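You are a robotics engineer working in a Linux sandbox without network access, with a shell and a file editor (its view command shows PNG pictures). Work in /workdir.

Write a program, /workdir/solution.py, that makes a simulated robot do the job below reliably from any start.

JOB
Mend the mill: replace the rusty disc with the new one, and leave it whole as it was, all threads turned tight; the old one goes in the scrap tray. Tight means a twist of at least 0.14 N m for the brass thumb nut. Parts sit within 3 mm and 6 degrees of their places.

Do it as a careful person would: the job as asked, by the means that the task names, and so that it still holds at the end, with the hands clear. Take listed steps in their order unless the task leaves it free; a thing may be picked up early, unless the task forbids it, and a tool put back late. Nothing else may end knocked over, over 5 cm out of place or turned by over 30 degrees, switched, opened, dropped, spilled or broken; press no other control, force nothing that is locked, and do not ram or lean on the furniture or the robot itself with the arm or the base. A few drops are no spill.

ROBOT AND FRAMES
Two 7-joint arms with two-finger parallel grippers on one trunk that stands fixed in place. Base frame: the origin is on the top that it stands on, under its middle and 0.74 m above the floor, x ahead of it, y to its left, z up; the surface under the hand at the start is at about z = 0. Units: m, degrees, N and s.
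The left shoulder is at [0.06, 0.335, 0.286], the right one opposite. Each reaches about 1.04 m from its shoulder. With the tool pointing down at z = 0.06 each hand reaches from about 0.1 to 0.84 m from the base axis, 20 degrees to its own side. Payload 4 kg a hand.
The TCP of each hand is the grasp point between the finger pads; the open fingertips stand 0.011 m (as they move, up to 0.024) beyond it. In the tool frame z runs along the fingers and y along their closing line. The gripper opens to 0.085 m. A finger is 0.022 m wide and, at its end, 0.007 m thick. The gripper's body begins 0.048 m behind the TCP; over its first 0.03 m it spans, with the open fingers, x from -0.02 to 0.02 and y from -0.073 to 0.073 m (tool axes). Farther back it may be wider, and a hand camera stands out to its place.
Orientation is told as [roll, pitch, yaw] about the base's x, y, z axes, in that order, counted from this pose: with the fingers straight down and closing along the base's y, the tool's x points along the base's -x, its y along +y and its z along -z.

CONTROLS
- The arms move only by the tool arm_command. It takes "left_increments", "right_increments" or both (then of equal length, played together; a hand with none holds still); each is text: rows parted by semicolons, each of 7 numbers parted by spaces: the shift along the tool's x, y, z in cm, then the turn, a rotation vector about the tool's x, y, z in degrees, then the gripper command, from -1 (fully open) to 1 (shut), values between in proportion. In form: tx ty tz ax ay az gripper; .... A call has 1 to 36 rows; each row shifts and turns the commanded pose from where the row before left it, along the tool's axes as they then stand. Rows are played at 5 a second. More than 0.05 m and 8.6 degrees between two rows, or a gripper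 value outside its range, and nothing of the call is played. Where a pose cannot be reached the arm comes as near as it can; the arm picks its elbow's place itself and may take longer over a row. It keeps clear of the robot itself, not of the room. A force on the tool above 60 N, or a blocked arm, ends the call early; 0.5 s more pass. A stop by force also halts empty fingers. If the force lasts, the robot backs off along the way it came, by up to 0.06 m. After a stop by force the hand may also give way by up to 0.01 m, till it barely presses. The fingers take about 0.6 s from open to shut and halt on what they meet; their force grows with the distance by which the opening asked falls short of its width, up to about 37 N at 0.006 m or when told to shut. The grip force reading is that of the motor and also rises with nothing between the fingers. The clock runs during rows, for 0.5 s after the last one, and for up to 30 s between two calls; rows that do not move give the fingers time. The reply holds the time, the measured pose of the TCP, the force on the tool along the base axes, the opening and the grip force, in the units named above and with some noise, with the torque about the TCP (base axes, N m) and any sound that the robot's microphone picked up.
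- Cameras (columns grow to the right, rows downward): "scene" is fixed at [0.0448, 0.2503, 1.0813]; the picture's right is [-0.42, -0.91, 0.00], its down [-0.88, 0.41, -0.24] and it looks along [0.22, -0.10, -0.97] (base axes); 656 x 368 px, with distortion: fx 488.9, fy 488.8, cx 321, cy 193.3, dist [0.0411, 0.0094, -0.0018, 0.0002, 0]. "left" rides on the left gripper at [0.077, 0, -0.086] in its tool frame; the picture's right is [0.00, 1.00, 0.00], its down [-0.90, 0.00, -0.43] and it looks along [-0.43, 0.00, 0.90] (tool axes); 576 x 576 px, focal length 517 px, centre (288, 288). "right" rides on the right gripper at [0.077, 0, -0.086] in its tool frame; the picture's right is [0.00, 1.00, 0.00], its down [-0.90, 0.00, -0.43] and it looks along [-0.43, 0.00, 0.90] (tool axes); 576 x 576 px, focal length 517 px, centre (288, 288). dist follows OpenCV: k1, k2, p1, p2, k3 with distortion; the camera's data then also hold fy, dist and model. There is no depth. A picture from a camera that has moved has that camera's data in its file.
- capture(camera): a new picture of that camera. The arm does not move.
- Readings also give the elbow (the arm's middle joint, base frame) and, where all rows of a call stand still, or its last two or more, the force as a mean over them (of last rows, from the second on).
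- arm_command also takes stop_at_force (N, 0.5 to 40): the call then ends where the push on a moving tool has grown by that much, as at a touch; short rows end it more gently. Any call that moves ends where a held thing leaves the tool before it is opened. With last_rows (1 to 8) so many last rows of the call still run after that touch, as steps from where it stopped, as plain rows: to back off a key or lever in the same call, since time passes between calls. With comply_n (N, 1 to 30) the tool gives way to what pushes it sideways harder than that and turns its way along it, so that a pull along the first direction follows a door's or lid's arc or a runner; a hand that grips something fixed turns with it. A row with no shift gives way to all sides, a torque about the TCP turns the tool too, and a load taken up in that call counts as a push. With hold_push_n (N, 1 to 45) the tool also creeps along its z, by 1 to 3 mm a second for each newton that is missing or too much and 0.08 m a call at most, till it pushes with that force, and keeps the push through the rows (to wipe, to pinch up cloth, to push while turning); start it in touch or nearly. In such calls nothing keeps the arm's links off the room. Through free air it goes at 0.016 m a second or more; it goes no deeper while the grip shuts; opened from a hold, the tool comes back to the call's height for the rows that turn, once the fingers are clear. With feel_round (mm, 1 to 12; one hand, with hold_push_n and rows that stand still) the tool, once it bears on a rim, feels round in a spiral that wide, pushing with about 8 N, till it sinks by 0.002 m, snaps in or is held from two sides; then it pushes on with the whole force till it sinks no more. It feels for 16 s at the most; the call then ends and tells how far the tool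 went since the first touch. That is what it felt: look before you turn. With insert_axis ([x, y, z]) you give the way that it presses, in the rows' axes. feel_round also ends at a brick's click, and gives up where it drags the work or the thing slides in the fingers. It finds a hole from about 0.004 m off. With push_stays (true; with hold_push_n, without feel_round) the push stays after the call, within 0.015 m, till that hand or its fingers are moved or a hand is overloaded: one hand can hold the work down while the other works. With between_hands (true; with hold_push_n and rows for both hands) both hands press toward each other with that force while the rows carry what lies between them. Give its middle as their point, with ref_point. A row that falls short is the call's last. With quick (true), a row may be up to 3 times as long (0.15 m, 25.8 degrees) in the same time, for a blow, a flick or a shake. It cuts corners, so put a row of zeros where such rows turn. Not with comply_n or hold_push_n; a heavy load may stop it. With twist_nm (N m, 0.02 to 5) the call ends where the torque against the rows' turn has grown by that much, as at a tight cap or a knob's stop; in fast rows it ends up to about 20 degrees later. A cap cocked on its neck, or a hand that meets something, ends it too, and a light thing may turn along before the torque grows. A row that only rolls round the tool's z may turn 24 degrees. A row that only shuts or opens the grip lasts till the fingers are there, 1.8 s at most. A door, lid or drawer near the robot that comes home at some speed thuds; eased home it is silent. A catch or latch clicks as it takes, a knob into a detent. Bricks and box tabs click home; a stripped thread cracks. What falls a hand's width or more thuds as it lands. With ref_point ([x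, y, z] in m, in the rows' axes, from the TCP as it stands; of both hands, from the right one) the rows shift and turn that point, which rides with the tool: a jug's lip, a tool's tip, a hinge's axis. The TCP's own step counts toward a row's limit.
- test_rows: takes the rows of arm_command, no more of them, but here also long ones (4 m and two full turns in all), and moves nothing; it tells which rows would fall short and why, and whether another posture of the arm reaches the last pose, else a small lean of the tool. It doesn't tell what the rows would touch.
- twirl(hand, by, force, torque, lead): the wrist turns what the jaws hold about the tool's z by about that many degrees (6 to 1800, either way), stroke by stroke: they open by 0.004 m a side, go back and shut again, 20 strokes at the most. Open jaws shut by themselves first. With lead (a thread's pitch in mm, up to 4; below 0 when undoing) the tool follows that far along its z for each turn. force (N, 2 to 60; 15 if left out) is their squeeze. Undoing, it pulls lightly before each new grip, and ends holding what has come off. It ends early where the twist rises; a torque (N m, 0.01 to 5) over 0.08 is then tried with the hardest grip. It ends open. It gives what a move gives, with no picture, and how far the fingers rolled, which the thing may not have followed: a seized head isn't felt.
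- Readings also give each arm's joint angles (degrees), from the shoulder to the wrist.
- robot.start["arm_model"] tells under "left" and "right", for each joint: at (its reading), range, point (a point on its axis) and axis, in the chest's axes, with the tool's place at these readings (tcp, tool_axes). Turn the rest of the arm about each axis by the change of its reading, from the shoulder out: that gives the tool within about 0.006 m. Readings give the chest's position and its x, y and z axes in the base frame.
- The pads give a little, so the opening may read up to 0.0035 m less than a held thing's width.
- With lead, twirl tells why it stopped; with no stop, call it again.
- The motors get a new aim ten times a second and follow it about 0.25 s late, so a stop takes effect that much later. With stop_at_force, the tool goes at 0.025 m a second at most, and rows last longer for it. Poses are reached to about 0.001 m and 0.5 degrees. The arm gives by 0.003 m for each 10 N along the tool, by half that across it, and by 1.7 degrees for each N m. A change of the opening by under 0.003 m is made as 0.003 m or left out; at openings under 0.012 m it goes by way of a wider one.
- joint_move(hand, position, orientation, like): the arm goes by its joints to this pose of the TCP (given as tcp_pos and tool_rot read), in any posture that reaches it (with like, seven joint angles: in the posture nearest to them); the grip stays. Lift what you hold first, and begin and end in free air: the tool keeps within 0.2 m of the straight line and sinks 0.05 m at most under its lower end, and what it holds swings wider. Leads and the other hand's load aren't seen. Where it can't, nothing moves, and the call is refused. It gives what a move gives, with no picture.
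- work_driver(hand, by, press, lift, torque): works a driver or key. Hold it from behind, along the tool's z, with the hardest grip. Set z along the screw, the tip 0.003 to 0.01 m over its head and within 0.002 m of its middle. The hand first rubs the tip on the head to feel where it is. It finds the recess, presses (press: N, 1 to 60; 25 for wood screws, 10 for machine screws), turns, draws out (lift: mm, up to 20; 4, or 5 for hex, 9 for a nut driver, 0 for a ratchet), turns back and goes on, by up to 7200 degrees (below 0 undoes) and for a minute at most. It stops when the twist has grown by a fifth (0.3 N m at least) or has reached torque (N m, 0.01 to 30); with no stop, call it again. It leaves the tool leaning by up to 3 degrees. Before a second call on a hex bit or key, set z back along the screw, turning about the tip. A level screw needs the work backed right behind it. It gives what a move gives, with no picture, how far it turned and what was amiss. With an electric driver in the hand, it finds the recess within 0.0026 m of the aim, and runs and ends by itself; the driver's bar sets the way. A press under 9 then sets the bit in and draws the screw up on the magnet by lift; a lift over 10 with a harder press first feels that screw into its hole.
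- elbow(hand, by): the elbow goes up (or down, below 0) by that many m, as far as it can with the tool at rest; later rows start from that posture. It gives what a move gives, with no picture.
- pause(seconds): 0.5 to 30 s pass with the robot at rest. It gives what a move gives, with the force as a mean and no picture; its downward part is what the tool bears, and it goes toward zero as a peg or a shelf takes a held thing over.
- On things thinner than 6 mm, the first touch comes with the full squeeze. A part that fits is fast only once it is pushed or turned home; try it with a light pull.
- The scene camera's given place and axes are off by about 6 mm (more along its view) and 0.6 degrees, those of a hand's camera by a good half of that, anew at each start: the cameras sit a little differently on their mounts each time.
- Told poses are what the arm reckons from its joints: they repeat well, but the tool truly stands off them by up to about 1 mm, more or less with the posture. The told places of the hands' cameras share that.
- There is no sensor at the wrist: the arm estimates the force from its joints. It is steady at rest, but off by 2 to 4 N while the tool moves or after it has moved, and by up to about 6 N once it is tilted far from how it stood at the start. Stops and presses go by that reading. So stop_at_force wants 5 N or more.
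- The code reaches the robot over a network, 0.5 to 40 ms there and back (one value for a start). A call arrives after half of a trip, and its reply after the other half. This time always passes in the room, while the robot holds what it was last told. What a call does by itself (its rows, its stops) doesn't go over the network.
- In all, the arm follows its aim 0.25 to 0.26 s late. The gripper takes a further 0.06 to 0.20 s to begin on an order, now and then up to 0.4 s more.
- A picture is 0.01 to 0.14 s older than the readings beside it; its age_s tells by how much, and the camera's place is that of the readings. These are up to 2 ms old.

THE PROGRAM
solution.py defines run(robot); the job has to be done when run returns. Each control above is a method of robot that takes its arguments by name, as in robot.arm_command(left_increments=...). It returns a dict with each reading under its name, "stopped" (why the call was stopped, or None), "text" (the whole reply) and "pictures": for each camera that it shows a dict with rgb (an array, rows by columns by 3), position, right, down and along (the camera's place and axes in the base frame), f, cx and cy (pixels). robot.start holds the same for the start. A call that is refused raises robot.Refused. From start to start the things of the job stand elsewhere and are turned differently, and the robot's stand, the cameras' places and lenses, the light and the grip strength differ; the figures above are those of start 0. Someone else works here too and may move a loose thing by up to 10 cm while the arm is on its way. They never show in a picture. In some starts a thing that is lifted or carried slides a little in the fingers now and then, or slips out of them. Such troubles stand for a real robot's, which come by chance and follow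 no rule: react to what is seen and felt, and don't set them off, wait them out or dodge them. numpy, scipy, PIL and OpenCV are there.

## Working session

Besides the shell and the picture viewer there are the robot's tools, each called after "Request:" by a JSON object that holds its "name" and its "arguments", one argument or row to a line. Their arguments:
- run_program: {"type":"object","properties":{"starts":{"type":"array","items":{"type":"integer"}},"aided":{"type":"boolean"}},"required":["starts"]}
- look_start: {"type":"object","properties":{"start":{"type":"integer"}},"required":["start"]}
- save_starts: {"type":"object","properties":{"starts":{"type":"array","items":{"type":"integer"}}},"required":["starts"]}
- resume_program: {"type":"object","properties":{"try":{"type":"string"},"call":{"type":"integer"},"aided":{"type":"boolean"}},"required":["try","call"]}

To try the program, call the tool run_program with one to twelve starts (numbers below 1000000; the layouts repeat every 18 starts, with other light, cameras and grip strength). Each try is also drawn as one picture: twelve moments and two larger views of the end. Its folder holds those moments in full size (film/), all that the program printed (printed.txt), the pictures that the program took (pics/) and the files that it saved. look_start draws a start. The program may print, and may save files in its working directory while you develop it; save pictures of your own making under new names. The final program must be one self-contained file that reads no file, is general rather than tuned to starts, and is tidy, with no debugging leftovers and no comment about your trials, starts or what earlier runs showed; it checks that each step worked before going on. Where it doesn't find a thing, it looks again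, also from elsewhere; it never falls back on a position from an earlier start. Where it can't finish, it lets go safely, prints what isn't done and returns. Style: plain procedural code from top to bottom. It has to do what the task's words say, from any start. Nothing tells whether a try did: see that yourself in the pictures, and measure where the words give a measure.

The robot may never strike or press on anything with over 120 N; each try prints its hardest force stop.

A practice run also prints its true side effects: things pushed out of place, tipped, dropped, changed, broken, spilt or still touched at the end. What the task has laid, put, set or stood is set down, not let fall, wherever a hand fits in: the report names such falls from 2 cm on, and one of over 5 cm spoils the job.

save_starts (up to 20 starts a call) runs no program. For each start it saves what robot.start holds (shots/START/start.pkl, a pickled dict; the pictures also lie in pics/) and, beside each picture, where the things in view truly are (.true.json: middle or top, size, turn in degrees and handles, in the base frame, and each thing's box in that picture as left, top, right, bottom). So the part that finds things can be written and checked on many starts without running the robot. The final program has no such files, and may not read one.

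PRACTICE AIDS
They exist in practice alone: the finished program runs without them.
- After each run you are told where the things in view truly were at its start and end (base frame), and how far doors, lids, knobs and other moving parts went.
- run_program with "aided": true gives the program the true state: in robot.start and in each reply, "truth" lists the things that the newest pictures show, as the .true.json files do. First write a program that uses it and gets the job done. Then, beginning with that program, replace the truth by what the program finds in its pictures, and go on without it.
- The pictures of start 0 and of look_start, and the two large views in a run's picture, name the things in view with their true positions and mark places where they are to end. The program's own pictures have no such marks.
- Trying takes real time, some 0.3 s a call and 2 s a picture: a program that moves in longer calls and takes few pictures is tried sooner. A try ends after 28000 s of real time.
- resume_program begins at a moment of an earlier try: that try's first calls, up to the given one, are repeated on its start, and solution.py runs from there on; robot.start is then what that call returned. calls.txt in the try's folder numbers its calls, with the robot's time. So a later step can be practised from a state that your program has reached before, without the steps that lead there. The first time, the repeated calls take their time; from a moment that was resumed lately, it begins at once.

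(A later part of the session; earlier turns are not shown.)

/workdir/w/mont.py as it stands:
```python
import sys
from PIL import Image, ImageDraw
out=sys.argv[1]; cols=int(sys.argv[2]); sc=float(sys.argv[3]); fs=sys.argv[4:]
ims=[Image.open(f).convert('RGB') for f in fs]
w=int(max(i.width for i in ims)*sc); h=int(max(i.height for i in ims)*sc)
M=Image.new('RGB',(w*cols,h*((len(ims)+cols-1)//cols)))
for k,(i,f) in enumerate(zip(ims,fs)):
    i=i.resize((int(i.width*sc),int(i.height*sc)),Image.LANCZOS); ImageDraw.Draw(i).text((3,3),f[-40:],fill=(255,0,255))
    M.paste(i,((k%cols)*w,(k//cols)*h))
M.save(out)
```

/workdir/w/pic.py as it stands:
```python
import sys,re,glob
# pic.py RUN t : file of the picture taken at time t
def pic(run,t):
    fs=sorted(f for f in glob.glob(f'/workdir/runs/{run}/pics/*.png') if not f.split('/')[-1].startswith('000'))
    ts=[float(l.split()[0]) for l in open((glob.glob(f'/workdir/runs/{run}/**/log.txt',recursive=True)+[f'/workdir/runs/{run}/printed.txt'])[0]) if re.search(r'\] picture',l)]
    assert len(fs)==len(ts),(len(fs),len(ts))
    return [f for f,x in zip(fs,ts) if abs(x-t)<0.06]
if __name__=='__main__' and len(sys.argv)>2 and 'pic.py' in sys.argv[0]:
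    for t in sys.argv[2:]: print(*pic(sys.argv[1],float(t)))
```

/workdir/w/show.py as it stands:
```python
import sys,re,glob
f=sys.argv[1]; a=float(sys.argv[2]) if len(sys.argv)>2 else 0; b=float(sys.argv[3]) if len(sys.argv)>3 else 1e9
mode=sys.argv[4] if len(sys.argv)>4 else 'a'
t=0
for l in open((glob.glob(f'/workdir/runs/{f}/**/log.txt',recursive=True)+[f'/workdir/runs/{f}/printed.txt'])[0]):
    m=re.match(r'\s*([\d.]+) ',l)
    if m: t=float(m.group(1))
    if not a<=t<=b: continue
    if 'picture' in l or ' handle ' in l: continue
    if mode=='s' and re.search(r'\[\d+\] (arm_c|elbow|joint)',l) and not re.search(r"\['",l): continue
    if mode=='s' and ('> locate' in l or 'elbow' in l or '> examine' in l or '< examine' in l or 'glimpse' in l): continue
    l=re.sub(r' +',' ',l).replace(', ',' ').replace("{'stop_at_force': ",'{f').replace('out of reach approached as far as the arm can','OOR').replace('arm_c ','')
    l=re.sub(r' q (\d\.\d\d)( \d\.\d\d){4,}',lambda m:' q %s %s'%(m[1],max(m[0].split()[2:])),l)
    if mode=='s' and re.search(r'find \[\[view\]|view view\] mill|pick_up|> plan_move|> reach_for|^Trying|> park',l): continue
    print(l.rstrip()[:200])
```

Request:
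{"name": "run_program", "arguments": {
  "starts": [0,5,7,9,13,4],
  "aided": true
}}

```text
start 0: the program ran to its end; ended at 1018 s after 379 calls; force stops 0; side effects: none; picture: runs/043_start0/film.png
truly, at the start (base frame, m): food mill bowl middle [0.274, 0.275, 0.059], turned -95.0 degrees; new disc middle [0.348, 0.004, 0.025], turned 13.0 degrees; mill crank middle [0.264, 0.218, 0.098], turned -95.0 degrees; brass thumb nut middle [0.265, 0.231, 0.116], turned -95.0 degrees; rusty disc middle [0.265, 0.231, 0.075], turned -95.0 degrees; scrap tray top [0.31, -0.18, 0.004], turned -90.0 degrees; crank rest middle [0.32, 0.495, 0.03], turned -90.0 degrees; leaflet middle [0.596, 0.288, 0.133], turned -98.0 degrees; scrap tray middle [0.31, -0.18, 0.011], turned -90.0 degrees
truly, at the end (base frame, m): food mill bowl middle [0.273, 0.274, 0.059], turned -96.0 degrees; new disc middle [0.264, 0.231, 0.075], turned 37.0 degrees; mill crank middle [0.262, 0.217, 0.098], turned -98.0 degrees; brass thumb nut middle [0.264, 0.23, 0.116], turned 38.0 degrees; rusty disc middle [0.311, -0.18, 0.029], turned -45.0 degrees; scrap tray top [0.31, -0.18, 0.004], turned -90.0 degrees; leaflet middle [0.596, 0.288, 0.133], turned -98.0 degrees; crank rest middle [0.321, 0.496, 0.03], turned -90.0 degrees; scrap tray middle [0.31, -0.18, 0.011], turned -90.0 degrees
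263 PROVOKED nut>table lift (263.9 230.5 160.1 y150.6 t0.6)
265 Trying again: the nut slipped out of the fingers.
266    now nut TRUE c(265 231 123) y-74.0 t0 z[0.114, 0.132] mill (264.7 230.7 0.0 y-95.6 t0.0)
709 PROVOKED nut>mill way (245.7 114.8 167.2 y130.9 t0.3)
711 Trying again: the nut slipped out of the fingers.
712    now nut TRUE c(246 114 9) y-34.0 t0 z[0.0, 0.018] mill (264.7 230.6 0.0 y-95.5 t0.0)
1016 The mill is mended.

start 5: the program ran to its end; ended at 712 s after 244 calls; force stops 0; side effects: none; picture: runs/043_start5/film.png
truly, at the start (base frame, m): food mill bowl middle [0.247, 0.201, 0.059], turned -100.0 degrees; new disc middle [0.34, -0.06, 0.025], turned -1.0 degrees; mill crank middle [0.233, 0.144, 0.098], turned -100.0 degrees; brass thumb nut middle [0.235, 0.157, 0.116], turned -100.0 degrees; rusty disc middle [0.235, 0.157, 0.075], turned -100.0 degrees; scrap tray top [0.26, -0.23, 0.004], turned -90.0 degrees; leaflet middle [0.53, 0.22, 0.133], turned -84.0 degrees; crank rest middle [0.27, 0.445, 0.03], turned -90.0 degrees; scrap tray middle [0.26, -0.23, 0.011], turned -90.0 degrees
truly, at the end (base frame, m): food mill bowl middle [0.247, 0.201, 0.059], turned -100.0 degrees; new disc middle [0.34, -0.06, 0.025], turned -1.0 degrees; mill crank middle [0.263, 0.434, 0.058], turned -120.0 degrees; brass thumb nut middle [0.18, -0.019, 0.009], turned 42.0 degrees; rusty disc middle [0.235, 0.158, 0.075], turned -100.0 degrees; scrap tray top [0.26, -0.23, 0.004], turned -90.0 degrees; leaflet middle [0.53, 0.22, 0.133], turned -84.0 degrees; crank rest middle [0.27, 0.445, 0.03], turned -90.0 degrees; scrap tray middle [0.26, -0.23, 0.011], turned -90.0 degrees
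252 PROVOKED nut>table way (232.6 104.7 166.5 y127.7 t0.6)
254 Trying again: the nut slipped out of the fingers.
255    now nut TRUE c(249 126 62) y-21.0 t180 z[0.053, 0.071] mill (235.2 156.9 0.0 y-99.8 t0.0)
289 Trying again: the fingers cannot get at the nut.
352 Trying again: the fingers cannot get at the nut.
684 Trying again: the nut cannot be set on the table in this grip.
686 Trying again: the nut cannot be set on the table in this grip.
688 Stopped: PRACTICE CUT: the nut cannot be set on the table in this grip. Not done: nut to the table, crank to the rest, old disc to the tray, new disc to the mill, crank to the mill, nut to the mill, nut turned tight.

start 7: the program ran to its end; ended at 825 s after 317 calls; force stops 0; side effects: none; picture: runs/043_start7/film.png
truly, at the start (base frame, m): food mill bowl middle [0.336, 0.319, 0.059], turned -96.0 degrees; new disc middle [0.356, 0.058, 0.025], turned 34.0 degrees; mill crank middle [0.326, 0.262, 0.098], turned -96.0 degrees; brass thumb nut middle [0.327, 0.275, 0.116], turned -96.0 degrees; rusty disc middle [0.327, 0.275, 0.075], turned -96.0 degrees; scrap tray top [0.31, -0.13, 0.004], turned -90.0 degrees; crank rest middle [0.32, 0.545, 0.03], turned -90.0 degrees; leaflet middle [0.606, 0.294, 0.133], turned -92.0 degrees; scrap tray middle [0.31, -0.13, 0.011], turned -90.0 degrees
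truly, at the end (base frame, m): food mill bowl middle [0.336, 0.319, 0.059], turned -96.0 degrees; new disc middle [0.328, 0.274, 0.075], turned 58.0 degrees; mill crank middle [0.327, 0.262, 0.098], turned -95.0 degrees; brass thumb nut middle [0.29, 0.186, 0.014], turned 103.0 degrees; rusty disc middle [0.31, -0.13, 0.029], turned -21.0 degrees; scrap tray top [0.31, -0.13, 0.004], turned -90.0 degrees; leaflet middle [0.606, 0.294, 0.133], turned -92.0 degrees; crank rest middle [0.321, 0.545, 0.03], turned -90.0 degrees; scrap tray middle [0.31, -0.13, 0.011], turned -90.0 degrees
241 PROVOKED nut>table way (286.0 169.2 164.8 y51.0 t1.0)
243 Trying again: the nut slipped out of the fingers.
244    now nut TRUE c(286 170 9) y-138.0 t0 z[0.0, 0.018] mill (327.8 274.4 0.0 y-95.6 t0.0)
640 PROVOKED nut>mill way (290.9 191.0 163.9 y95.8 t1.2)
642 Trying again: the nut slipped out of the fingers.
642    now nut TRUE c(290 186 14) y103.0 t159 z[-0.002, 0.029] mill (327.7 274.4 0.0 y-95.4 t0.0)
678 Trying again: the fingers cannot get at the nut.
735 Trying again: the fingers cannot get at the nut.
793 Stopped: PRACTICE CUT: the fingers cannot get at the nut. Not done: nut to the mill, nut turned tight.

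start 9: the program ran to its end; ended at 1478 s after 488 calls; force stops 0; side effects: none; picture: runs/043_start9/film.png
truly, at the start (base frame, m): food mill bowl middle [0.337, 0.204, 0.059], turned -103.0 degrees; new disc middle [0.24, -0.025, 0.025], turned 88.0 degrees; mill crank middle [0.32, 0.149, 0.098], turned -103.0 degrees; brass thumb nut middle [0.323, 0.161, 0.116], turned -103.0 degrees; rusty disc middle [0.323, 0.161, 0.075], turned -103.0 degrees; scrap tray top [0.31, -0.18, 0.004], turned -90.0 degrees; leaflet middle [0.603, 0.151, 0.133], turned -97.0 degrees; crank rest middle [0.32, 0.495, 0.03], turned -90.0 degrees; scrap tray middle [0.31, -0.18, 0.011], turned -90.0 degrees
truly, at the end (base frame, m): food mill bowl middle [0.336, 0.203, 0.059], turned -104.0 degrees; new disc middle [0.322, 0.16, 0.075], turned 118.0 degrees; mill crank middle [0.318, 0.147, 0.098], turned -105.0 degrees; brass thumb nut middle [0.321, 0.16, 0.116], turned -78.0 degrees; rusty disc middle [0.309, -0.18, 0.029], turned -135.0 degrees; scrap tray top [0.31, -0.18, 0.004], turned -90.0 degrees; crank rest middle [0.321, 0.496, 0.03], turned -90.0 degrees; scrap tray middle [0.31, -0.18, 0.011], turned -90.0 degrees; leaflet middle [0.605, 0.15, 0.133], turned -97.0 degrees
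245 PROVOKED nut>table way (349.5 111.6 167.9 y93.5 t0.9)
247 Trying again: the nut slipped out of the fingers.
248    now nut TRUE c(345 143 70) y175.0 t121 z[0.048, 0.093] mill (324.3 160.7 0.0 y-102.9 t0.0)
282 Trying again: the fingers cannot get at the nut.
344 Trying again: the fingers cannot get at the nut.
562 Trying again: the nut is not where it was.
1002 PROVOKED nut>mill way (521.7 378.0 221.5 y-175.2 t0.5)
1004 Trying again: the nut slipped out of the fingers.
1005    now nut TRUE c(523 379 231) y-168.0 t0 z[0.222, 0.24] mill (324.5 160.6 0.0 y-101.3 t0.0)
1475 The mill is mended.

start 13: the program ran to its end; ended at 720 s after 233 calls; force stops 0; side effects: none; picture: runs/043_start13/film.png
truly, at the start (base frame, m): food mill bowl middle [0.267, 0.222, 0.059], turned -81.0 degrees; new disc middle [0.313, -0.035, 0.025], turned -82.0 degrees; mill crank middle [0.272, 0.164, 0.098], turned -81.0 degrees; brass thumb nut middle [0.27, 0.177, 0.116], turned -81.0 degrees; rusty disc middle [0.27, 0.177, 0.075], turned -81.0 degrees; scrap tray top [0.26, -0.23, 0.004], turned -90.0 degrees; leaflet middle [0.53, 0.176, 0.133], turned -94.0 degrees; crank rest middle [0.27, 0.445, 0.03], turned -90.0 degrees; scrap tray middle [0.26, -0.23, 0.011], turned -90.0 degrees
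truly, at the end (base frame, m): food mill bowl middle [0.268, 0.222, 0.059], turned -80.0 degrees; new disc middle [0.313, -0.035, 0.025], turned -82.0 degrees; mill crank middle [0.261, 0.436, 0.058], turned -135.0 degrees; brass thumb nut middle [0.26, 0.155, 0.068], turned 125.0 degrees; rusty disc middle [0.271, 0.177, 0.075], turned -80.0 degrees; scrap tray top [0.26, -0.23, 0.004], turned -90.0 degrees; leaflet middle [0.53, 0.176, 0.133], turned -94.0 degrees; crank rest middle [0.27, 0.445, 0.03], turned -90.0 degrees; scrap tray middle [0.26, -0.23, 0.011], turned -90.0 degrees
245 Trying again: the nut slipped out of the fingers.
246    now nut TRUE c(260 155 68) y125.0 t90 z[0.049, 0.086] mill (271.8 176.4 0.0 y-80.8 t0.0)
281 Trying again: the fingers cannot get at the nut.
344 Trying again: the fingers cannot get at the nut.
564 Trying again: the nut is not where it was.
640 Trying again: the nut is not where it was.
715 Stopped: PRACTICE CUT: the nut is not where it was. Not done: nut to the table, crank to the rest, old disc to the tray, new disc to the mill, crank to the mill, nut to the mill, nut turned tight.

start 4: the program ran to its end; ended at 2029 s after 671 calls; force stops 0; side effects: none; picture: runs/043_start4/film.png
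truly, at the start (base frame, m): food mill bowl middle [0.451, 0.016, 0.059], turned -8.0 degrees; new disc middle [0.703, -0.008, 0.025], turned 106.0 degrees; mill crank middle [0.508, 0.004, 0.098], turned -8.0 degrees; brass thumb nut middle [0.495, 0.005, 0.116], turned -8.0 degrees; rusty disc middle [0.495, 0.005, 0.075], turned -8.0 degrees; scrap tray top [0.88, 0.01, 0.004], turned 0.0 degrees; leaflet middle [0.597, 0.307, 0.133], turned 5.0 degrees; crank rest middle [0.205, 0.02, 0.03], turned 0.0 degrees
truly, at the end (base frame, m): food mill bowl middle [0.452, 0.015, 0.059], turned -8.0 degrees; new disc middle [0.496, 0.005, 0.075], turned 107.0 degrees; mill crank middle [0.509, 0.003, 0.098], turned -9.0 degrees; brass thumb nut middle [0.496, 0.005, 0.116], turned 19.0 degrees; rusty disc middle [0.881, 0.011, 0.029], turned -90.0 degrees; scrap tray top [0.88, 0.01, 0.004], turned 0.0 degrees; leaflet middle [0.601, 0.312, 0.133], turned 5.0 degrees
248 PROVOKED nut>table way (525.1 -43.3 170.6 y-128.2 t0.4)
250 Trying again: the nut slipped out of the fingers.
252    now nut TRUE c(516 -12 70) y47.0 t134 z[0.052, 0.088] mill (494.9 6.6 0.0 y-6.9 t0.0)
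284 Trying again: the fingers cannot get at the nut.
346 Trying again: the fingers cannot get at the nut.
527 Trying again: the crank slipped out of the fingers.
528    now crank TRUE c(381 203 19) y92.0 t134 z[-0.062, 0.101] mill (493.4 6.6 0.0 y-8.0 t0.0)
743 Trying again: the crank slipped out of the fingers.
747    now crank TRUE c(326 -156 30) y114.0 t51 z[-0.058, 0.118] mill (493.2 6.8 0.0 y-7.9 t0.0)
1026 Trying again: the left hand was held up on its way.
1100 Trying again: the left hand was held up on its way.
1184 Trying again: the nut slipped out of the fingers.
1188    now nut TRUE c(620 -181 9) y171.0 t180 z[0.0, 0.018] mill (496.2 5.3 0.0 y-6.6 t0.0)
1270 Trying again: the nut slipped out of the fingers.
1275    now nut TRUE c(619 -182 9) y177.0 t180 z[0.0, 0.018] mill (496.2 5.2 0.0 y-6.7 t0.0)
1724 Trying again: the nut slipped out of the fingers.
1729    now nut TRUE c(664 -180 9) y1.0 t0 z[0.0, 0.018] mill (495.3 5.3 0.0 y-7.0 t0.0)
2026 The mill is mended.
```

```bash
cd /workdir; python3 w/show.py 043_start5 520 3000 s | cut -c1-220 | tail -22; echo; python3 w/show.py 043_start13 520 3000 s | cut -c1-220 | tail -22
```

```text
 586.7 - measure_load [view nut] = None (179.6 -20.5 164.1 y-1.0 t178.1) held(1.8 -0.1 9.0 y0.1 t8.7) q 0.58 0.71 TRUE c(180 -21 156) y43.0 t178 z[0.146 0.165]
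 595.4 [202] l 4 {f6} [179.8 -19.8 26.4] [-0.2 -8.7 -179.9] F [2.0 0.8 -1.3] w 0.0291 q [62 37 -2 117 -13 29 -52] e [182 103 618] ['stopped in row 4 (left hand): the force on the tool changed by as mu
 620.4 - find [[view view view] nut [ 0.18 -0.02 0.018] 0.15] = [(180.7 -20.0 17.1 y78.3 t179.3) 0.683] TRUE c(180 -20 9) y44.0 t180 z[0.0 0.018] 26.2s
 659.1 [217] test_rows right hand would fall short: row 9 10 11 12 (row 9: the arm would meet the other arm; short by 0.149 m and 28.0 degrees; another posture of the arm reaches the last pose)
 659.1 [218] test_rows left hand would fall short: row 10 (row 10: the arm would meet the robot's body; short by 0.044 m and 42.0 degrees; another posture of the arm reaches the last pose)
 659.1 [219] test_rows right hand would fall short: row 9 10 11 12 (row 9: the arm would meet the other arm; short by 0.025 m and 7.0 degrees; another posture of the arm reaches the last pose)
 659.1 [220] test_rows left hand would fall short: row 8 9 10 11 12 (row 8: the arm would meet the robot's body; short by 0.075 m and 26.0 degrees; another posture of the arm reaches the last pose)
 659.1 < plan_move = [left (6.1 0.0 -9.7 y0.0 t37.5) table False 99.3 (60.0 -140.0 19.1 y180.0 t105.0)] 7.9s
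 670.7 - track [view nut 0.25] = True (178.6 -19.7 16.5 y25.8 t179.1) q 0.67 s0.78 TRUE c(180 -20 9) y44.0 t180 z[0.0 0.018]
 677.4 > set_down [table]
 683.6 - measure_load [view nut] = None (179.5 -18.5 132.5 y27.8 t179.0) held(1.0 -0.1 8.6 y-3.0 t37.4) q 0.29 0.65 TRUE c(180 -19 124) y43.0 t179 z[0.114 0.133]
 683.6 > recover [nut the nut cannot be set on the table in this grip]
 683.6 > set_down [table]
 685.9 - measure_load [view nut] = None (179.9 -18.3 132.6 y29.2 t178.4) held(1.2 -0.1 8.4 y-4.7 t36.0) q 0.64 0.71 TRUE c(180 -19 124) y43.0 t179 z[0.114 0.133]
 685.9 > recover [nut the nut cannot be set on the table in this grip]
 685.9 > set_down [table]
 688.0 - measure_load [view nut] = None (179.6 -18.8 132.4 y29.3 t178.8) held(0.9 0.2 8.8 y-4.8 t36.3) q 0.61 0.66 TRUE c(180 -19 124) y43.0 t179 z[0.114 0.133]
Stopped: PRACTICE CUT: the nut cannot be set on the table in this grip. Not done: nut to the table crank to the rest old disc to the tray new disc to the mill crank to the mill nut to the mill nut tur
 688.0 > withdraw []
 688.0 > set_down [table]
 690.2 - measure_load [view nut] = None (179.7 -18.7 132.4 y29.3 t178.8) held(1.0 0.2 8.8 y-4.8 t36.4) q 0.66 0.66 TRUE c(180 -19 124) y43.0 t179 z[0.114 0.133]
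 697.3 [239] l 30 {f6} [183.9 -17.0 25.7] [1.0 -37.7 -155.1] F [0.3 -1.1 0.2] w 0.0291 q [38 47 -4 117 -49 43 -22] e [305 142 571] ['stopped in row 26 (left hand): the force on the tool changed by as 

 523.6 - find [[view view view] nut [0.253 0.149 0.066] 0.15] = [(252.8 149.1 67.5 y124.6 t89.8) 0.57] TRUE c(260 155 68) y125.0 t90 z[0.05 0.086] 26.4s
 523.6 < plan_move = [left (18.8 0.0 19.1 y180.0 t112.5) table False 31 (180.0 -20.0 4.4 y0.0 t30.0)] 5.6s
 563.5 - track [view nut 0.25] = False (252.8 149.1 67.5 y125.5 t89.8) q 0.45 s0.00 TRUE c(260 155 68) y125.0 t90 z[0.05 0.086]
 563.5 > recover [nut the nut is not where it was]
 601.9 - find [[view view view] nut [0.253 0.149 0.068] 0.15] = [(252.4 149.3 67.1 y-55.7 t90.2) 0.517] TRUE c(260 155 68) y125.0 t90 z[0.05 0.086] 25.6s
 601.9 < plan_move = [left (18.8 0.0 19.1 y180.0 t112.5) table False 30.6 (180.0 -20.0 4.4 y0.0 t30.0)] 5.8s
 640.0 - track [view nut 0.25] = False (252.4 149.3 67.1 y123.4 t90.2) q 0.47 s0.00 TRUE c(260 155 68) y125.0 t90 z[0.05 0.086]
 640.0 > recover [nut the nut is not where it was]
 678.8 - find [[view view view] nut [0.252 0.149 0.067] 0.15] = [(252.7 149.1 67.4 y123.9 t90.0) 0.546] TRUE c(260 155 68) y125.0 t90 z[0.05 0.086] 26.1s
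 678.8 < plan_move = [left (19.7 0.0 16.6 y180.0 t105.0) table False 35 (140.0 20.0 4.4 y0.0 t30.0)] 6.6s
 715.1 - track [view nut 0.25] = False (252.7 149.1 67.4 y124.6 t90.0) q 0.53 s0.00 TRUE c(260 155 68) y125.0 t90 z[0.05 0.086]
Stopped: PRACTICE CUT: the nut is not where it was. Not done: nut to the table crank to the rest old disc to the tray new disc to the mill crank to the mill nut to the mill nut turned tight.
 715.1 > withdraw []
```

```bash
cd /workdir; python3 w/mont.py /tmp/m.png 3 0.75 $(python3 w/pic.py 043_start13 523.6 563.5 715.1) $(python3 w/pic.py 043_start7 $(grep "picture" runs/043_start7/log.txt | awk '$1>660 && $1<680 {print $1}' | tail -3)); python3 w/show.py 043_start7 640 700 s | cut -c1-200
```

```text
 640.6 [269] l 1 [290.7 185.6 195.2] [-0.1 -14.1 95.7] F [0.7 0.6 -1.2] w 0.0339 q [44 11 1 118 10 60 36] e [122 275 697] ['heard: thud']
 641.5 > recover [nut the nut slipped out of the fingers]
 now nut TRUE c(290 186 14) y103.0 t159 z[-0.002 0.029] mill (327.7 274.4 0.0 y-95.4 t0.0)
 678.2 - find [[view view view] nut [0.291 0.191 0.164] 0.15] = [(292.3 184.6 22.0 y-8.9 t162.5) 0.463] TRUE c(290 186 14) y103.0 t159 z[-0.002 0.029] 20.4s
 678.2 > recover [nut the fingers cannot get at the nut]
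```

View /tmp/m.png

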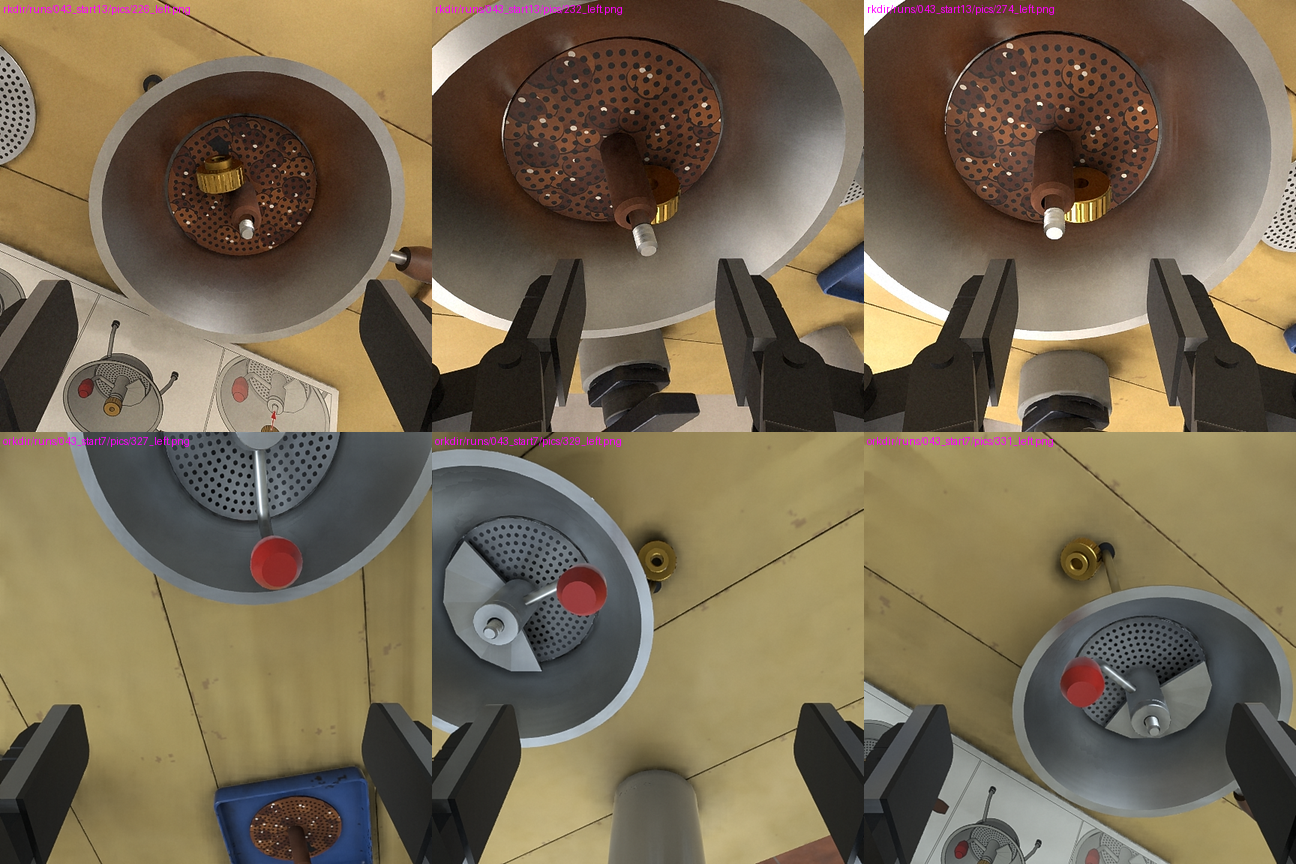

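```bash
cd /workdir && wc -l w/s1.py w/s2.py w/s3.py && cat w/s1.py
```

```text
  453 w/s1.py
  456 w/s2.py
  651 w/s3.py
 1560 total
"""Mend the food mill: swap its rusty disc for the new one and screw it together again.

Poses are 4 x 4 matrices in the base frame. A part's own frame has its origin at the
foot of its bore and z up the bore; the crank's x points to its knob.
"""
import cv2
import numpy as np
from scipy.spatial import cKDTree
from scipy.spatial.transform import Rotation

MM = 0.001
AHEAD, LEFT, UP = np.eye(3)
RANDOM = np.random.default_rng(0)
TABLE_GRID = np.dstack(np.meshgrid(np.arange(-0.1, 1.1, 0.01), np.arange(-0.7, 0.8, 0.01), [0.0]))

# What is known so far: the robot, its last reply and where the things are.
STATE = {}


class Trouble(Exception):
    """A step did not work out, but can be tried again."""


class Stuck(Exception):
    """The job cannot be finished."""


class Buried(Stuck):
    """The nut has fallen into the bowl, and the fingers cannot get it out."""


# ---------------------------------------------------------------- poses

def pose_of(position=(0, 0, 0), turn=(0, 0, 0)):
    """Pose (or stack of poses) from a position and a rotation vector in degrees."""
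    position, turn = np.broadcast_arrays(np.asarray(position, float), np.asarray(turn, float))
    pose = np.zeros(position.shape[:-1] + (4, 4))
    pose[..., :3, :3] = Rotation.from_rotvec(turn.reshape(-1, 3), degrees=True).as_matrix().reshape(
        pose[..., :3, :3].shape)
    pose[..., :3, 3] = position
    pose[..., 3, 3] = 1
    return pose


def standing(place, z=0.0, yaw=0.0):
    return pose_of([place[0], place[1], z], [0, 0, yaw])


def nudged(pose, shift=(0, 0, 0), turn=(0, 0, 0)):
    """The pose shifted along, and turned about, the base axes through its own origin."""
    change = pose_of(shift, turn)
    result = change @ pose
    result[..., :3, 3] = pose[..., :3, 3] + change[..., :3, 3]
    return result


def outward(pose, points):
    return points @ np.swapaxes(pose[..., :3, :3], -1, -2) + pose[..., None, :3, 3]


def inward(pose, points):
    return (points - pose[..., None, :3, 3]) @ pose[..., :3, :3]


def heading(vector):
    return np.degrees(np.arctan2(vector[..., 1], vector[..., 0]))


def towards(angle):
    return np.array([np.cos(np.radians(angle)), np.sin(np.radians(angle)), 0.0])


def wrapped(angle, middle=0.0):
    return middle + (angle - middle + 180) % 360 - 180


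def tilt_of(pose):
    return np.degrees(np.arccos(np.clip(pose[..., 2, 2], -1, 1)))


def combinations(*choices):
    """Every combination of the choices, as one flat array for each."""
    return [column.ravel() for column in np.meshgrid(*choices)]


def apart(a, b):
    """Level distance between two poses."""
    return np.linalg.norm(a[:2, 3] - b[:2, 3])


# ---------------------------------------------------------------- shapes, in mm
# An edge point is a row: place, direction, radius. With a radius it stands for the side
# of a round rod, wherever the camera sees that side.

def ring(z, radius, count, x=0.0):
    a = np.linspace(0, 2 * np.pi, count, endpoint=False)
    return np.column_stack([x + radius * np.cos(a), radius * np.sin(a), z + 0 * a,
                            -np.sin(a), np.cos(a), 0 * a, 0 * a])


def path(corners, count, radius=0.0):
    corners = np.array(corners, float)
    return np.array([[*(a + t * (b - a)), *((b - a) / np.linalg.norm(b - a)), r]
                     for a, b in zip(corners, corners[1:])
                     for t in np.linspace(0.12, 0.88, count) for r in sorted({-radius, radius})])


def oblong(z, x, y, count):
    return path([(x, y, z), (-x, y, z), (-x, -y, z), (x, -y, z), (x, y, z)], count)


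def upright_rod(low, high, radius, count, x=0.0):
    return path([(x, 0, low), (x, 0, high)], count, radius)


def shape(grain, edges, colours, solids=(), bulk=()):
    """grain: the coarsest useful resolution. solids: upright cylinders (x, low, high, radius)."""
    skin = [ring(z, r, int(r) + 8, x) for x, low, high, r in solids
            for z in np.linspace(low, high, int(high - low) // 6 + 2)]
    return {'grain': grain * MM,
            'edges': np.vstack(edges) * [MM, MM, MM, 1, 1, 1, MM],
            'colours': {name: np.vstack(rows)[:, :3] * MM for name, rows in colours.items()},
            'solids': np.array(solids).reshape(-1, 4) * MM,
            'skin': np.vstack([*skin, *bulk, *edges])[:, :3] * MM}


def disc_shape(colour):
    return shape(6, [ring(2.7, 52.5, 60), ring(0, 52.5, 16), ring(50, 7.55, 20), ring(50, 4.65, 16),
                     ring(0, 4.65, 8), upright_rod(5, 48, 8.8, 5)],
                 {colour: [ring(2, 47, 12), ring(2, 26, 6), upright_rod(10, 50, 0, 3)]},
                 [(0, 0, 2.7, 52.5), (0, 2.7, 50, 8.8)], [ring(2.7, r, r) for r in (20, 31, 42)])


BLADE = np.array([[*(49.46 * towards(a)[:2]), z]
                  for a, z in zip(np.linspace(100, 260, 7), np.linspace(4.1, 22.4, 7))])
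ARM = [(13, 0, 29.3), (43, 0, 29.3), (62.3, 0, 52)]
HANDLE = [(-106, 0, 97), (-176, 0, 97)]
SHAPES = {
    'mill': shape(6, [ring(105.1, 91.2, 80), ring(104.1, 84, 80)], {'steel': [ring(104.6, 87, 24)]},
                  bulk=[ring(z, r, 70) for z, r in ((53, 55), (63, 62), (73, 68), (83, 74), (93, 79))]
                  + [ring(z, 3, 4) for z in range(58, 119, 5)] + [ring(97, 12, 8, -170)]
                  + [path(HANDLE, 8) + [0, y, 8, 0, 0, 0, 0] for y in (-9, 9)]
                  + [ring(z, 100, 40) for z in (5, 25)]),
    'handle': shape(4, [path([(-x, 0, 97), (-x - 12, 0, 97)], 4, r)
                        for x, r in ((93, 3.6), (117, 10.6), (129, 11), (141, 11.3), (153, 11.7))],
                    {'brown': [path(HANDLE, 6)]}),
    'nut': shape(2.5, [ring(18, 14.9, 40), ring(18, 4.2, 16), ring(4.6, 14.9, 28), ring(0, 8.8, 24),
                       ring(0, 4.4, 16), upright_rod(4.6, 18, 15, 3), upright_rod(0, 4.6, 8.8, 3)],
                 {'brass': [ring(17, 11, 8), ring(5, 11, 8)]}, [(0, 4.6, 18, 14.9), (0, 0, 4.6, 8.8)]),
    'crank': shape(5, [path(BLADE, 8), *[path([c * [0.35, 0.35, 1], c], 8) for c in BLADE[::6]],
                       ring(52, 12.7, 28), ring(52, 4.9, 18), ring(1, 12.7, 12), ring(1, 10, 12),
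                       upright_rod(22, 50, 13, 6), path(ARM, 9, 3), ring(86.2, 8, 14, 62.3),
                       ring(77, 12, 14, 62.3), upright_rod(65, 77, 11.8, 5, 62.3)],
                   {'red': [ring(66, 7, 4, 62.3), ring(79, 7, 4, 62.3)],
                    'steel': [BLADE * [0.8, 0.8, 1], np.array([[0, 0, 25], [0, 0, 45]])]},
                   [(0, 1, 52, 12.7), (62.3, 66, 77, 12), (62.3, 56, 86.2, 8)],
                   [path(BLADE * [k, k, 1], 3) for k in (0.5, 0.75)]),
    'old disc': disc_shape('rust'),
    'new disc': disc_shape('steel'),
    'rest': shape(5, [oblong(10.2, 55, 50, 14), ring(60, 7, 16), upright_rod(15, 58, 8, 4)],
                  {'wood': [oblong(10, 46, 41, 4)]}, [(0, 10, 60, 7)], [oblong(10, 30, 28, 6)]),
    'tray': shape(7, [oblong(21, 80, 80, 14)], {'blue': [oblong(10, 70, 70, 5)]},
                  bulk=[oblong(22, 76, 76, 20), oblong(4, 25, 25, 3)]),
}

# Colours as ranges of log(red / green) and log(blue / green), counted from the table's.
COLOURS = {'brass': ((-0.3, -3.0), (0.3, -0.15)), 'red': ((0.5, 0.1), (3.0, 0.7)),
           'rust': ((0.15, -0.15), (0.55, 0.4)), 'steel': ((-0.3, 0.25), (-0.05, 0.62)),
           'wood': ((0.025, 0.05), (0.12, 0.17)), 'blue': ((-0.8, 0.72), (-0.33, 1.3)),
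           'brown': ((0.03, 0.08), (0.35, 0.42))}


def fingertip(opening):
    """How far the fingertips stand beyond the TCP."""
    return np.interp(opening, [0.04, 0.06, 0.085], [0.0237, 0.0205, 0.011])


def hand_boxes(opening):
    """The hand as boxes (low corner, high corner) in the tool frame: fingers, wrist, body, camera."""
    y, z = opening / 2, fingertip(opening)
    finger = np.array([[(-0.011, y, z - 0.04), (0.011, y + 0.008, z)],
                       [(-0.014, y + 0.004, z - 0.06), (0.014, y + 0.02, z - 0.019)],
                       [(-0.02, y, -0.078), (0.02, min(y + 0.04, 0.073), z - 0.045)]])
    boxes = [np.sort(box * [1, side, 1], axis=0) for box in finger for side in (1, -1)]
    return np.array(boxes + [[(-0.07, -0.07, -0.38), (0.07, 0.07, -0.23)],
                             [(-0.04, -0.055, -0.23), (0.04, 0.055, -0.078)],
                             [(0.04, -0.025, -0.13), (0.105, 0.025, -0.07)]])


def box_corners(boxes):
    return np.stack([boxes[:, [i, j, k], [0, 1, 2]] for i in (0, 1) for j in (0, 1) for k in (0, 1)], 1)


# ---------------------------------------------------------------- pictures

def make_view(camera, picture):
    """A picture made ready for measuring: undistorted, with its colours and the fingers masked."""
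    rgb, f = np.ascontiguousarray(picture['rgb']), picture['f']
    lens = np.array([[f, 0, picture['cx']], [0, f, picture['cy']], [0, 0, 1.0]])
    if picture.get('dist') is not None:
        true_lens = lens.copy()
        true_lens[1, 1] = picture.get('fy', f)
        rgb = cv2.undistort(rgb, true_lens, np.array(picture['dist'], float), None, lens)
    told = pose_of(picture['position'])
    told[:3, :3] = Rotation.from_matrix(
        np.column_stack([picture['right'], picture['down'], picture['along']])).as_matrix()
    view = {'camera': camera, 'told': told, 'f': f, 'middle': lens[:2, 2] - 0.5, 'maps': {},
            'image': cv2.GaussianBlur(rgb.astype(np.float32), (0, 0), 0.7),
            'free': np.pad(np.ones(np.subtract(rgb.shape[:2], 6), np.float32), 3)}

    logs = np.log(cv2.GaussianBlur(view['image'], (0, 0), 0.8) + 4)
    tint = logs[..., [0, 2]] - logs[..., [1]]
    table = cv2.inRange(tint, (0.0, -0.6), (0.3, -0.3)) > 0
    if table.mean() > 0.2 or (table.any() and camera not in STATE['table tint']):
        STATE['table tint'][camera] = np.median(tint[table], axis=0)
    view['tint'] = (tint - STATE['table tint'].get(camera, (0.15, -0.44))).astype(np.float32)
    # Brass in a glare looks pale, as its red and green are clipped.
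    green, blue = view['image'][..., 1], view['image'][..., 2]
    view['tint'][(green > 235) & (blue < green - 12)] = (0, -1)

    if camera != 'scene':
        for corners in box_corners(hand_boxes(opening_of(camera))[:6]):
            blank_out(view, outward(tool_pose(camera), corners))
    return view


def blank_out(view, points):
    """Marks the part of the picture that a body with these points covers as unusable."""
    hull = cv2.convexHull(np.int32(project(view, points)))
    cv2.fillConvexPoly(view['free'], hull, 0)
    cv2.polylines(view['free'], [hull], True, 0, 5)


def camera_pose(view):
    return view['told'] @ STATE['mount'][view['camera']]


def project(view, points):
    seen = inward(camera_pose(view), points)
    return seen[..., :2] / np.maximum(seen[..., 2:], 0.01) * view['f'] + view['middle']


def sample(image, pixels):
    """Values of an image at an array (rows, columns, 2) of pixels."""
    return cv2.remap(image, pixels.astype(np.float32), None, cv2.INTER_LINEAR)


def hidden(points, eye, solids):
    """Which points lie behind one of the solids; points and eye are in the solids' frame."""
    sight = eye - points
    rise = np.where(abs(sight[..., 2]) < 1e-9, 1e-9, sight[..., 2])
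    run = (sight[..., :2] ** 2).sum(-1) + 1e-12
    covered = np.zeros(points.shape[:-1], bool)
    for x, low, high, radius in solids:
        a, b = (low + 0.4 * MM - points[..., 2]) / rise, (high - 0.4 * MM - points[..., 2]) / rise
        first, last = np.maximum(np.minimum(a, b), 0), np.minimum(np.maximum(a, b), 1)
        offset = points[..., :2] - [x, 0]
        nearest = np.clip(-(offset * sight[..., :2]).sum(-1) / run, first, last)
        miss = ((offset + nearest[..., None] * sight[..., :2]) ** 2).sum(-1)
        covered |= (first < last) & (miss < (radius - 0.4 * MM) ** 2)
    return covered


def outline(view, name, poses):
    """A thing's edge points at each pose: places, pixels, normals, and which of them show."""
    edges = SHAPES[name]['edges']
    eye = inward(poses, camera_pose(view)[None, :3, 3])
    along, radius = edges[:, 3:6], edges[:, 6:]
    out = eye - edges[:, :3]
    out -= (out * along).sum(-1, keepdims=True) * along
    distance = np.linalg.norm(out, axis=-1, keepdims=True) + 1e-9
    near = np.minimum(abs(radius) / distance, 1)
    local = edges[:, :3] + (radius * np.sqrt(1 - near ** 2) * np.cross(along, out)
                            + abs(radius) * near * out) / distance
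    points = outward(poses, local)
    pixels = project(view, points)
    step = project(view, outward(poses, local + 0.1 * MM * along)) - pixels
    normals = step[..., ::-1] * [1, -1] / (np.linalg.norm(step, axis=-1, keepdims=True) + 1e-9)
    facing = (near[..., 0] < 0.7) & ~hidden(local, eye, SHAPES[name]['solids'])
    return points, pixels, normals, facing & (sample(view['free'], pixels) > 0.9), facing


def coarse_maps(view, name, shrink):
    """A smaller picture's edge directions (as doubled angles) and its masks of a thing's colours."""
    if (name, shrink) not in view['maps']:
        def small(image):
            return cv2.resize(image, None, fx=1 / shrink, fy=1 / shrink, interpolation=cv2.INTER_AREA)
        masks = {colour: small(view['free'] * (cv2.inRange(view['tint'], *COLOURS[colour]) > 0))
                 for colour in SHAPES[name]['colours']}
        layers = np.dstack([small(view['image']), *(40 * mask for mask in masks.values())])
        dx, dy = (cv2.Sobel(layers, -1, *order) / 8 for order in ((1, 0), (0, 1)))
        size = np.sqrt((dx ** 2 + dy ** 2).sum(-1, keepdims=True)) + 1e-6
        angles = np.dstack([(dx ** 2 - dy ** 2).sum(-1), (2 * dx * dy).sum(-1)]) / (size * (size + 4))
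        view['maps'][name, shrink] = cv2.GaussianBlur(angles, (0, 0), 0.6), masks
    return view['maps'][name, shrink]


def colour_match(view, name, poses, shrink=1):
    """How much of a thing, at each pose, shows its own colours; what is not in view counts a third."""
    shares = []
    for colour, mask in coarse_maps(view, name, shrink)[1].items():
        pixels = project(view, outward(poses, SHAPES[name]['colours'][colour]))
        unseen = 1 - sample(view['free'], pixels)
        shares.append((sample(mask, (pixels + 0.5) / shrink - 0.5) + unseen / 3).mean(-1))
    return np.mean(shares, axis=0)


def likeness(views, name, poses, grain):
    """How well each pose explains the views, judged at a resolution of `grain` metres."""
    total = np.zeros(len(poses))
    for view in views:
        distance = np.median(np.linalg.norm(poses[:, :3, 3] - camera_pose(view)[:3, 3], axis=1))
        shrink = 2 ** int(np.clip(np.round(np.log2(0.7 * grain * view['f'] / distance)), 0, 4))
        for start in range(0, len(poses), 1000):
            some = poses[start:start + 1000]
            _, pixels, n, shown, facing = outline(view, name, some)
            angles = sample(coarse_maps(view, name, shrink)[0], (pixels + 0.5) / shrink - 0.5)
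            agree = angles[..., 0] * (n[..., 0] ** 2 - n[..., 1] ** 2) + 2 * angles[..., 1] * n.prod(-1)
            total[start:start + 1000] += ((agree * shown).sum(1) / facing.sum(1).clip(20)
                                          + 0.5 * colour_match(view, name, some, shrink))
    return total / len(views)


def edge_offsets(view, pixels, normals, reach):
    """For each point the way along its normal to the best edge within reach, and whether there is one."""
    steps = np.arange(-reach - 1, reach + 1.1, 0.5)
    line = pixels[:, None] + steps[:, None] * normals[:, None]
    aside = normals[:, None, ::-1] * [1, -1]
    strips = [sample(view['image'], line + k * aside) for k in (-1, 0, 1)]
    profile = np.mean(strips, axis=0)
    across = np.linalg.norm(profile[:, 2:] - profile[:, :-2], axis=2)
    lengthwise = np.linalg.norm(strips[2] - strips[0], axis=2)[:, 2:-2] / 2
    before, here, after = across[:, :-2], across[:, 1:-1], across[:, 2:]
    peaks = (here >= before) & (here > after) & (here > 2.5) & (here > 2 * lengthwise)
    merit = peaks * np.minimum(here, 20) * np.exp(-(steps[2:-2] / reach) ** 2)
    best = np.arange(len(pixels)), merit.argmax(1)
    fine = (before - after)[best] / np.minimum((before - 2 * here + after)[best], -1e-6) / 4
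    return steps[2:-2][best[1]] + fine.clip(-0.25, 0.25), merit[best] > 0


def edge_equations(view, name, pose, reach):
    """Weighted equations that move a thing's edge points onto the edges seen, and how many fit."""
    points, pixels, normals, shown, _ = (a[0] for a in outline(view, name, pose[None]))
    offsets, found = edge_offsets(view, pixels, normals, reach)
    use = shown & found
    pull = np.column_stack([((project(view, points + 1e-5 * axis) - pixels) * normals).sum(1) / 1e-5
                            for axis in np.eye(3)])
    weight = use / np.sqrt(1 + (4 * offsets / reach) ** 2) / max(1.5, reach)
    return points, pull * weight[:, None], offsets * weight, (use & (abs(offsets) < 0.9)).sum(), shown.sum()


def by_pose(points, pull, origin):
    """The equations' coefficients for a shift (m) and a turn (degrees) about the origin."""
    return np.hstack([pull, np.radians(np.cross(points - origin, pull))])


def refine(views, name, pose, slack, reaches=(6, 4, 3, 2, 1.5)):
    """Fits a pose to the edges. slack: how far each of its six freedoms may be off (m, degrees).

    Returns the pose and the share of the thing's visible edge points that lie on edges.
    """
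    slack, moved = np.array(slack, float), np.zeros(6)
    for reach in (*reaches, reaches[-1]):
        parts = [edge_equations(view, name, pose, reach) for view in views]
        rows = np.vstack([by_pose(p[0], p[1], pose[:3, 3]) for p in parts]) * slack
        step = np.linalg.solve(rows.T @ rows + np.eye(6), rows.T @ np.hstack([p[2] for p in parts]) - moved)
        moved += step
        pose = nudged(pose, *np.split(step * slack, 2))
    return pose, sum(p[3] for p in parts) / max(sum(p[4] for p in parts), 30)


def best_of(fits):
    return max(fits, key=lambda fit: fit[1])


ROUGH_ROUNDS = [(1.6, 200), (1.6, 150), (1.3, 100), (1, 70)]
FINE_ROUNDS = [(1, 50), (1, 40), (0.7, 30), (0.7, 20), (0.5, 15), (0.35, 10), (0.25, 6)]


def grow(views, name, poses, slack):
    """The best fit that can be grown from the given trial poses, and its quality (0 to 1)."""
    grain = SHAPES[name]['grain']
    swing = np.degrees(1 / np.linalg.norm(SHAPES[name]['skin'], axis=1).max())
    tumbled = bool(min(slack[3:]) > 5)
    # Each column of poses is a family that climbs by itself; the less promising ones drop out.
    poses = poses[None]
    for size, keep in ROUGH_ROUNDS * tumbled + FINE_ROUNDS:
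        scores = likeness(views, name, poses.reshape(-1, 4, 4), size * grain).reshape(poses.shape[:2])
        families = np.argsort(-scores.max(0))[:keep]
        best = poses[scores.argmax(0)[families], families]
        spread = np.minimum(size * grain * np.repeat([0.5, 0.7 * swing], 3), slack)
        jitter = RANDOM.normal(size=(24, len(best), 6)) * spread
        jitter[0] = 0
        poses = nudged(best, jitter[..., :3], jitter[..., 3:])
        if tumbled:
            poses[-4:] = best @ pose_of(turn=RANDOM.normal(0, 15, (4, len(best), 1)) * UP)
    pose, quality = best_of(refine(views, name, pose, slack) for pose in best)
    # A fit can catch on a nearby edge, most of all in its distance from the camera: hops set it free.
    ray = pose[:3, 3] - camera_pose(views[0])[:3, 3]
    hops = RANDOM.normal(size=(30, 6)) * np.minimum(3 * spread, slack)
    hops[::2, :3] += np.outer(RANDOM.uniform(-2, 2, 15), ray / np.linalg.norm(ray)) * slack[:3]
    for hop in hops if slack[4] else ():
        pose, quality = best_of([(pose, quality), refine(views, name, nudged(pose, hop[:3], hop[3:]), slack)])
    return pose, quality


def search(views, name, poses, slack):
    """Grows a fit from those trial poses at which the thing shows its colours."""
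    def match(poses):
        return np.mean([colour_match(view, name, poses) for view in views], axis=0)

    matches = np.concatenate([match(some) for some in np.array_split(poses, len(poses) // 20000 + 1)])
    order = np.argsort(-matches)[:30000]
    poses = poses[order[matches[order] > 0.36]]
    if not len(poses):
        return None, 0.0
    pose, quality = grow(views, name, poses, slack)
    return pose, quality * (match(pose[None])[0] > 0.36)


def calibrate(views, trials):
    """Finds how a hand's camera truly sits from views of the mill's rim at different wrist rolls.

    trials are trial poses of the mill. Tells whether the views agree in the end.
    """
    camera = views[0]['camera']
    seen = [search([view], 'mill', trials, [0.005, 0.005, 0.005, 0, 0, 0])[0] for view in views]
    if any(pose is None for pose in seen):
        return False
    rows = np.vstack([np.hstack([np.eye(3, 2), -view['told'][:3, :3]]) for view in views])
    first = np.linalg.lstsq(rows, np.hstack([pose[:3, 3] for pose in seen]), rcond=None)[0]
    mill, STATE['mount'][camera] = standing(first), pose_of(first[2:])

    slack = np.array([0.01, 0.01, 0.004, 0.004, 0.005, 0.4, 0.4, 0.4])
    moved = np.zeros(8)
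    for reach in (7, 5, 3, 2, 2, 1.5, 1.5):
        rows, wanted, good, shown = [], [], 0, 0
        for view in views:
            points, pull, offsets, fitting, count = edge_equations(view, 'mill', mill, reach)
            own = camera_pose(view)
            rows.append(np.hstack([pull[:, :2], -by_pose(inward(own, points), pull @ own[:3, :3], 0)]))
            wanted.append(offsets)
            good, shown = good + fitting, shown + count
        rows = np.vstack(rows) * slack
        step = np.linalg.solve(rows.T @ rows + np.eye(8), rows.T @ np.hstack(wanted) - moved)
        moved += step
        step *= slack
        mill = nudged(mill, [*step[:2], 0])
        STATE['mount'][camera] = STATE['mount'][camera] @ pose_of(step[2:5], step[5:])
    agreed = good > 0.65 * max(shown, 100)
    if not agreed:
        STATE['mount'][camera] = np.eye(4)
    return agreed
```

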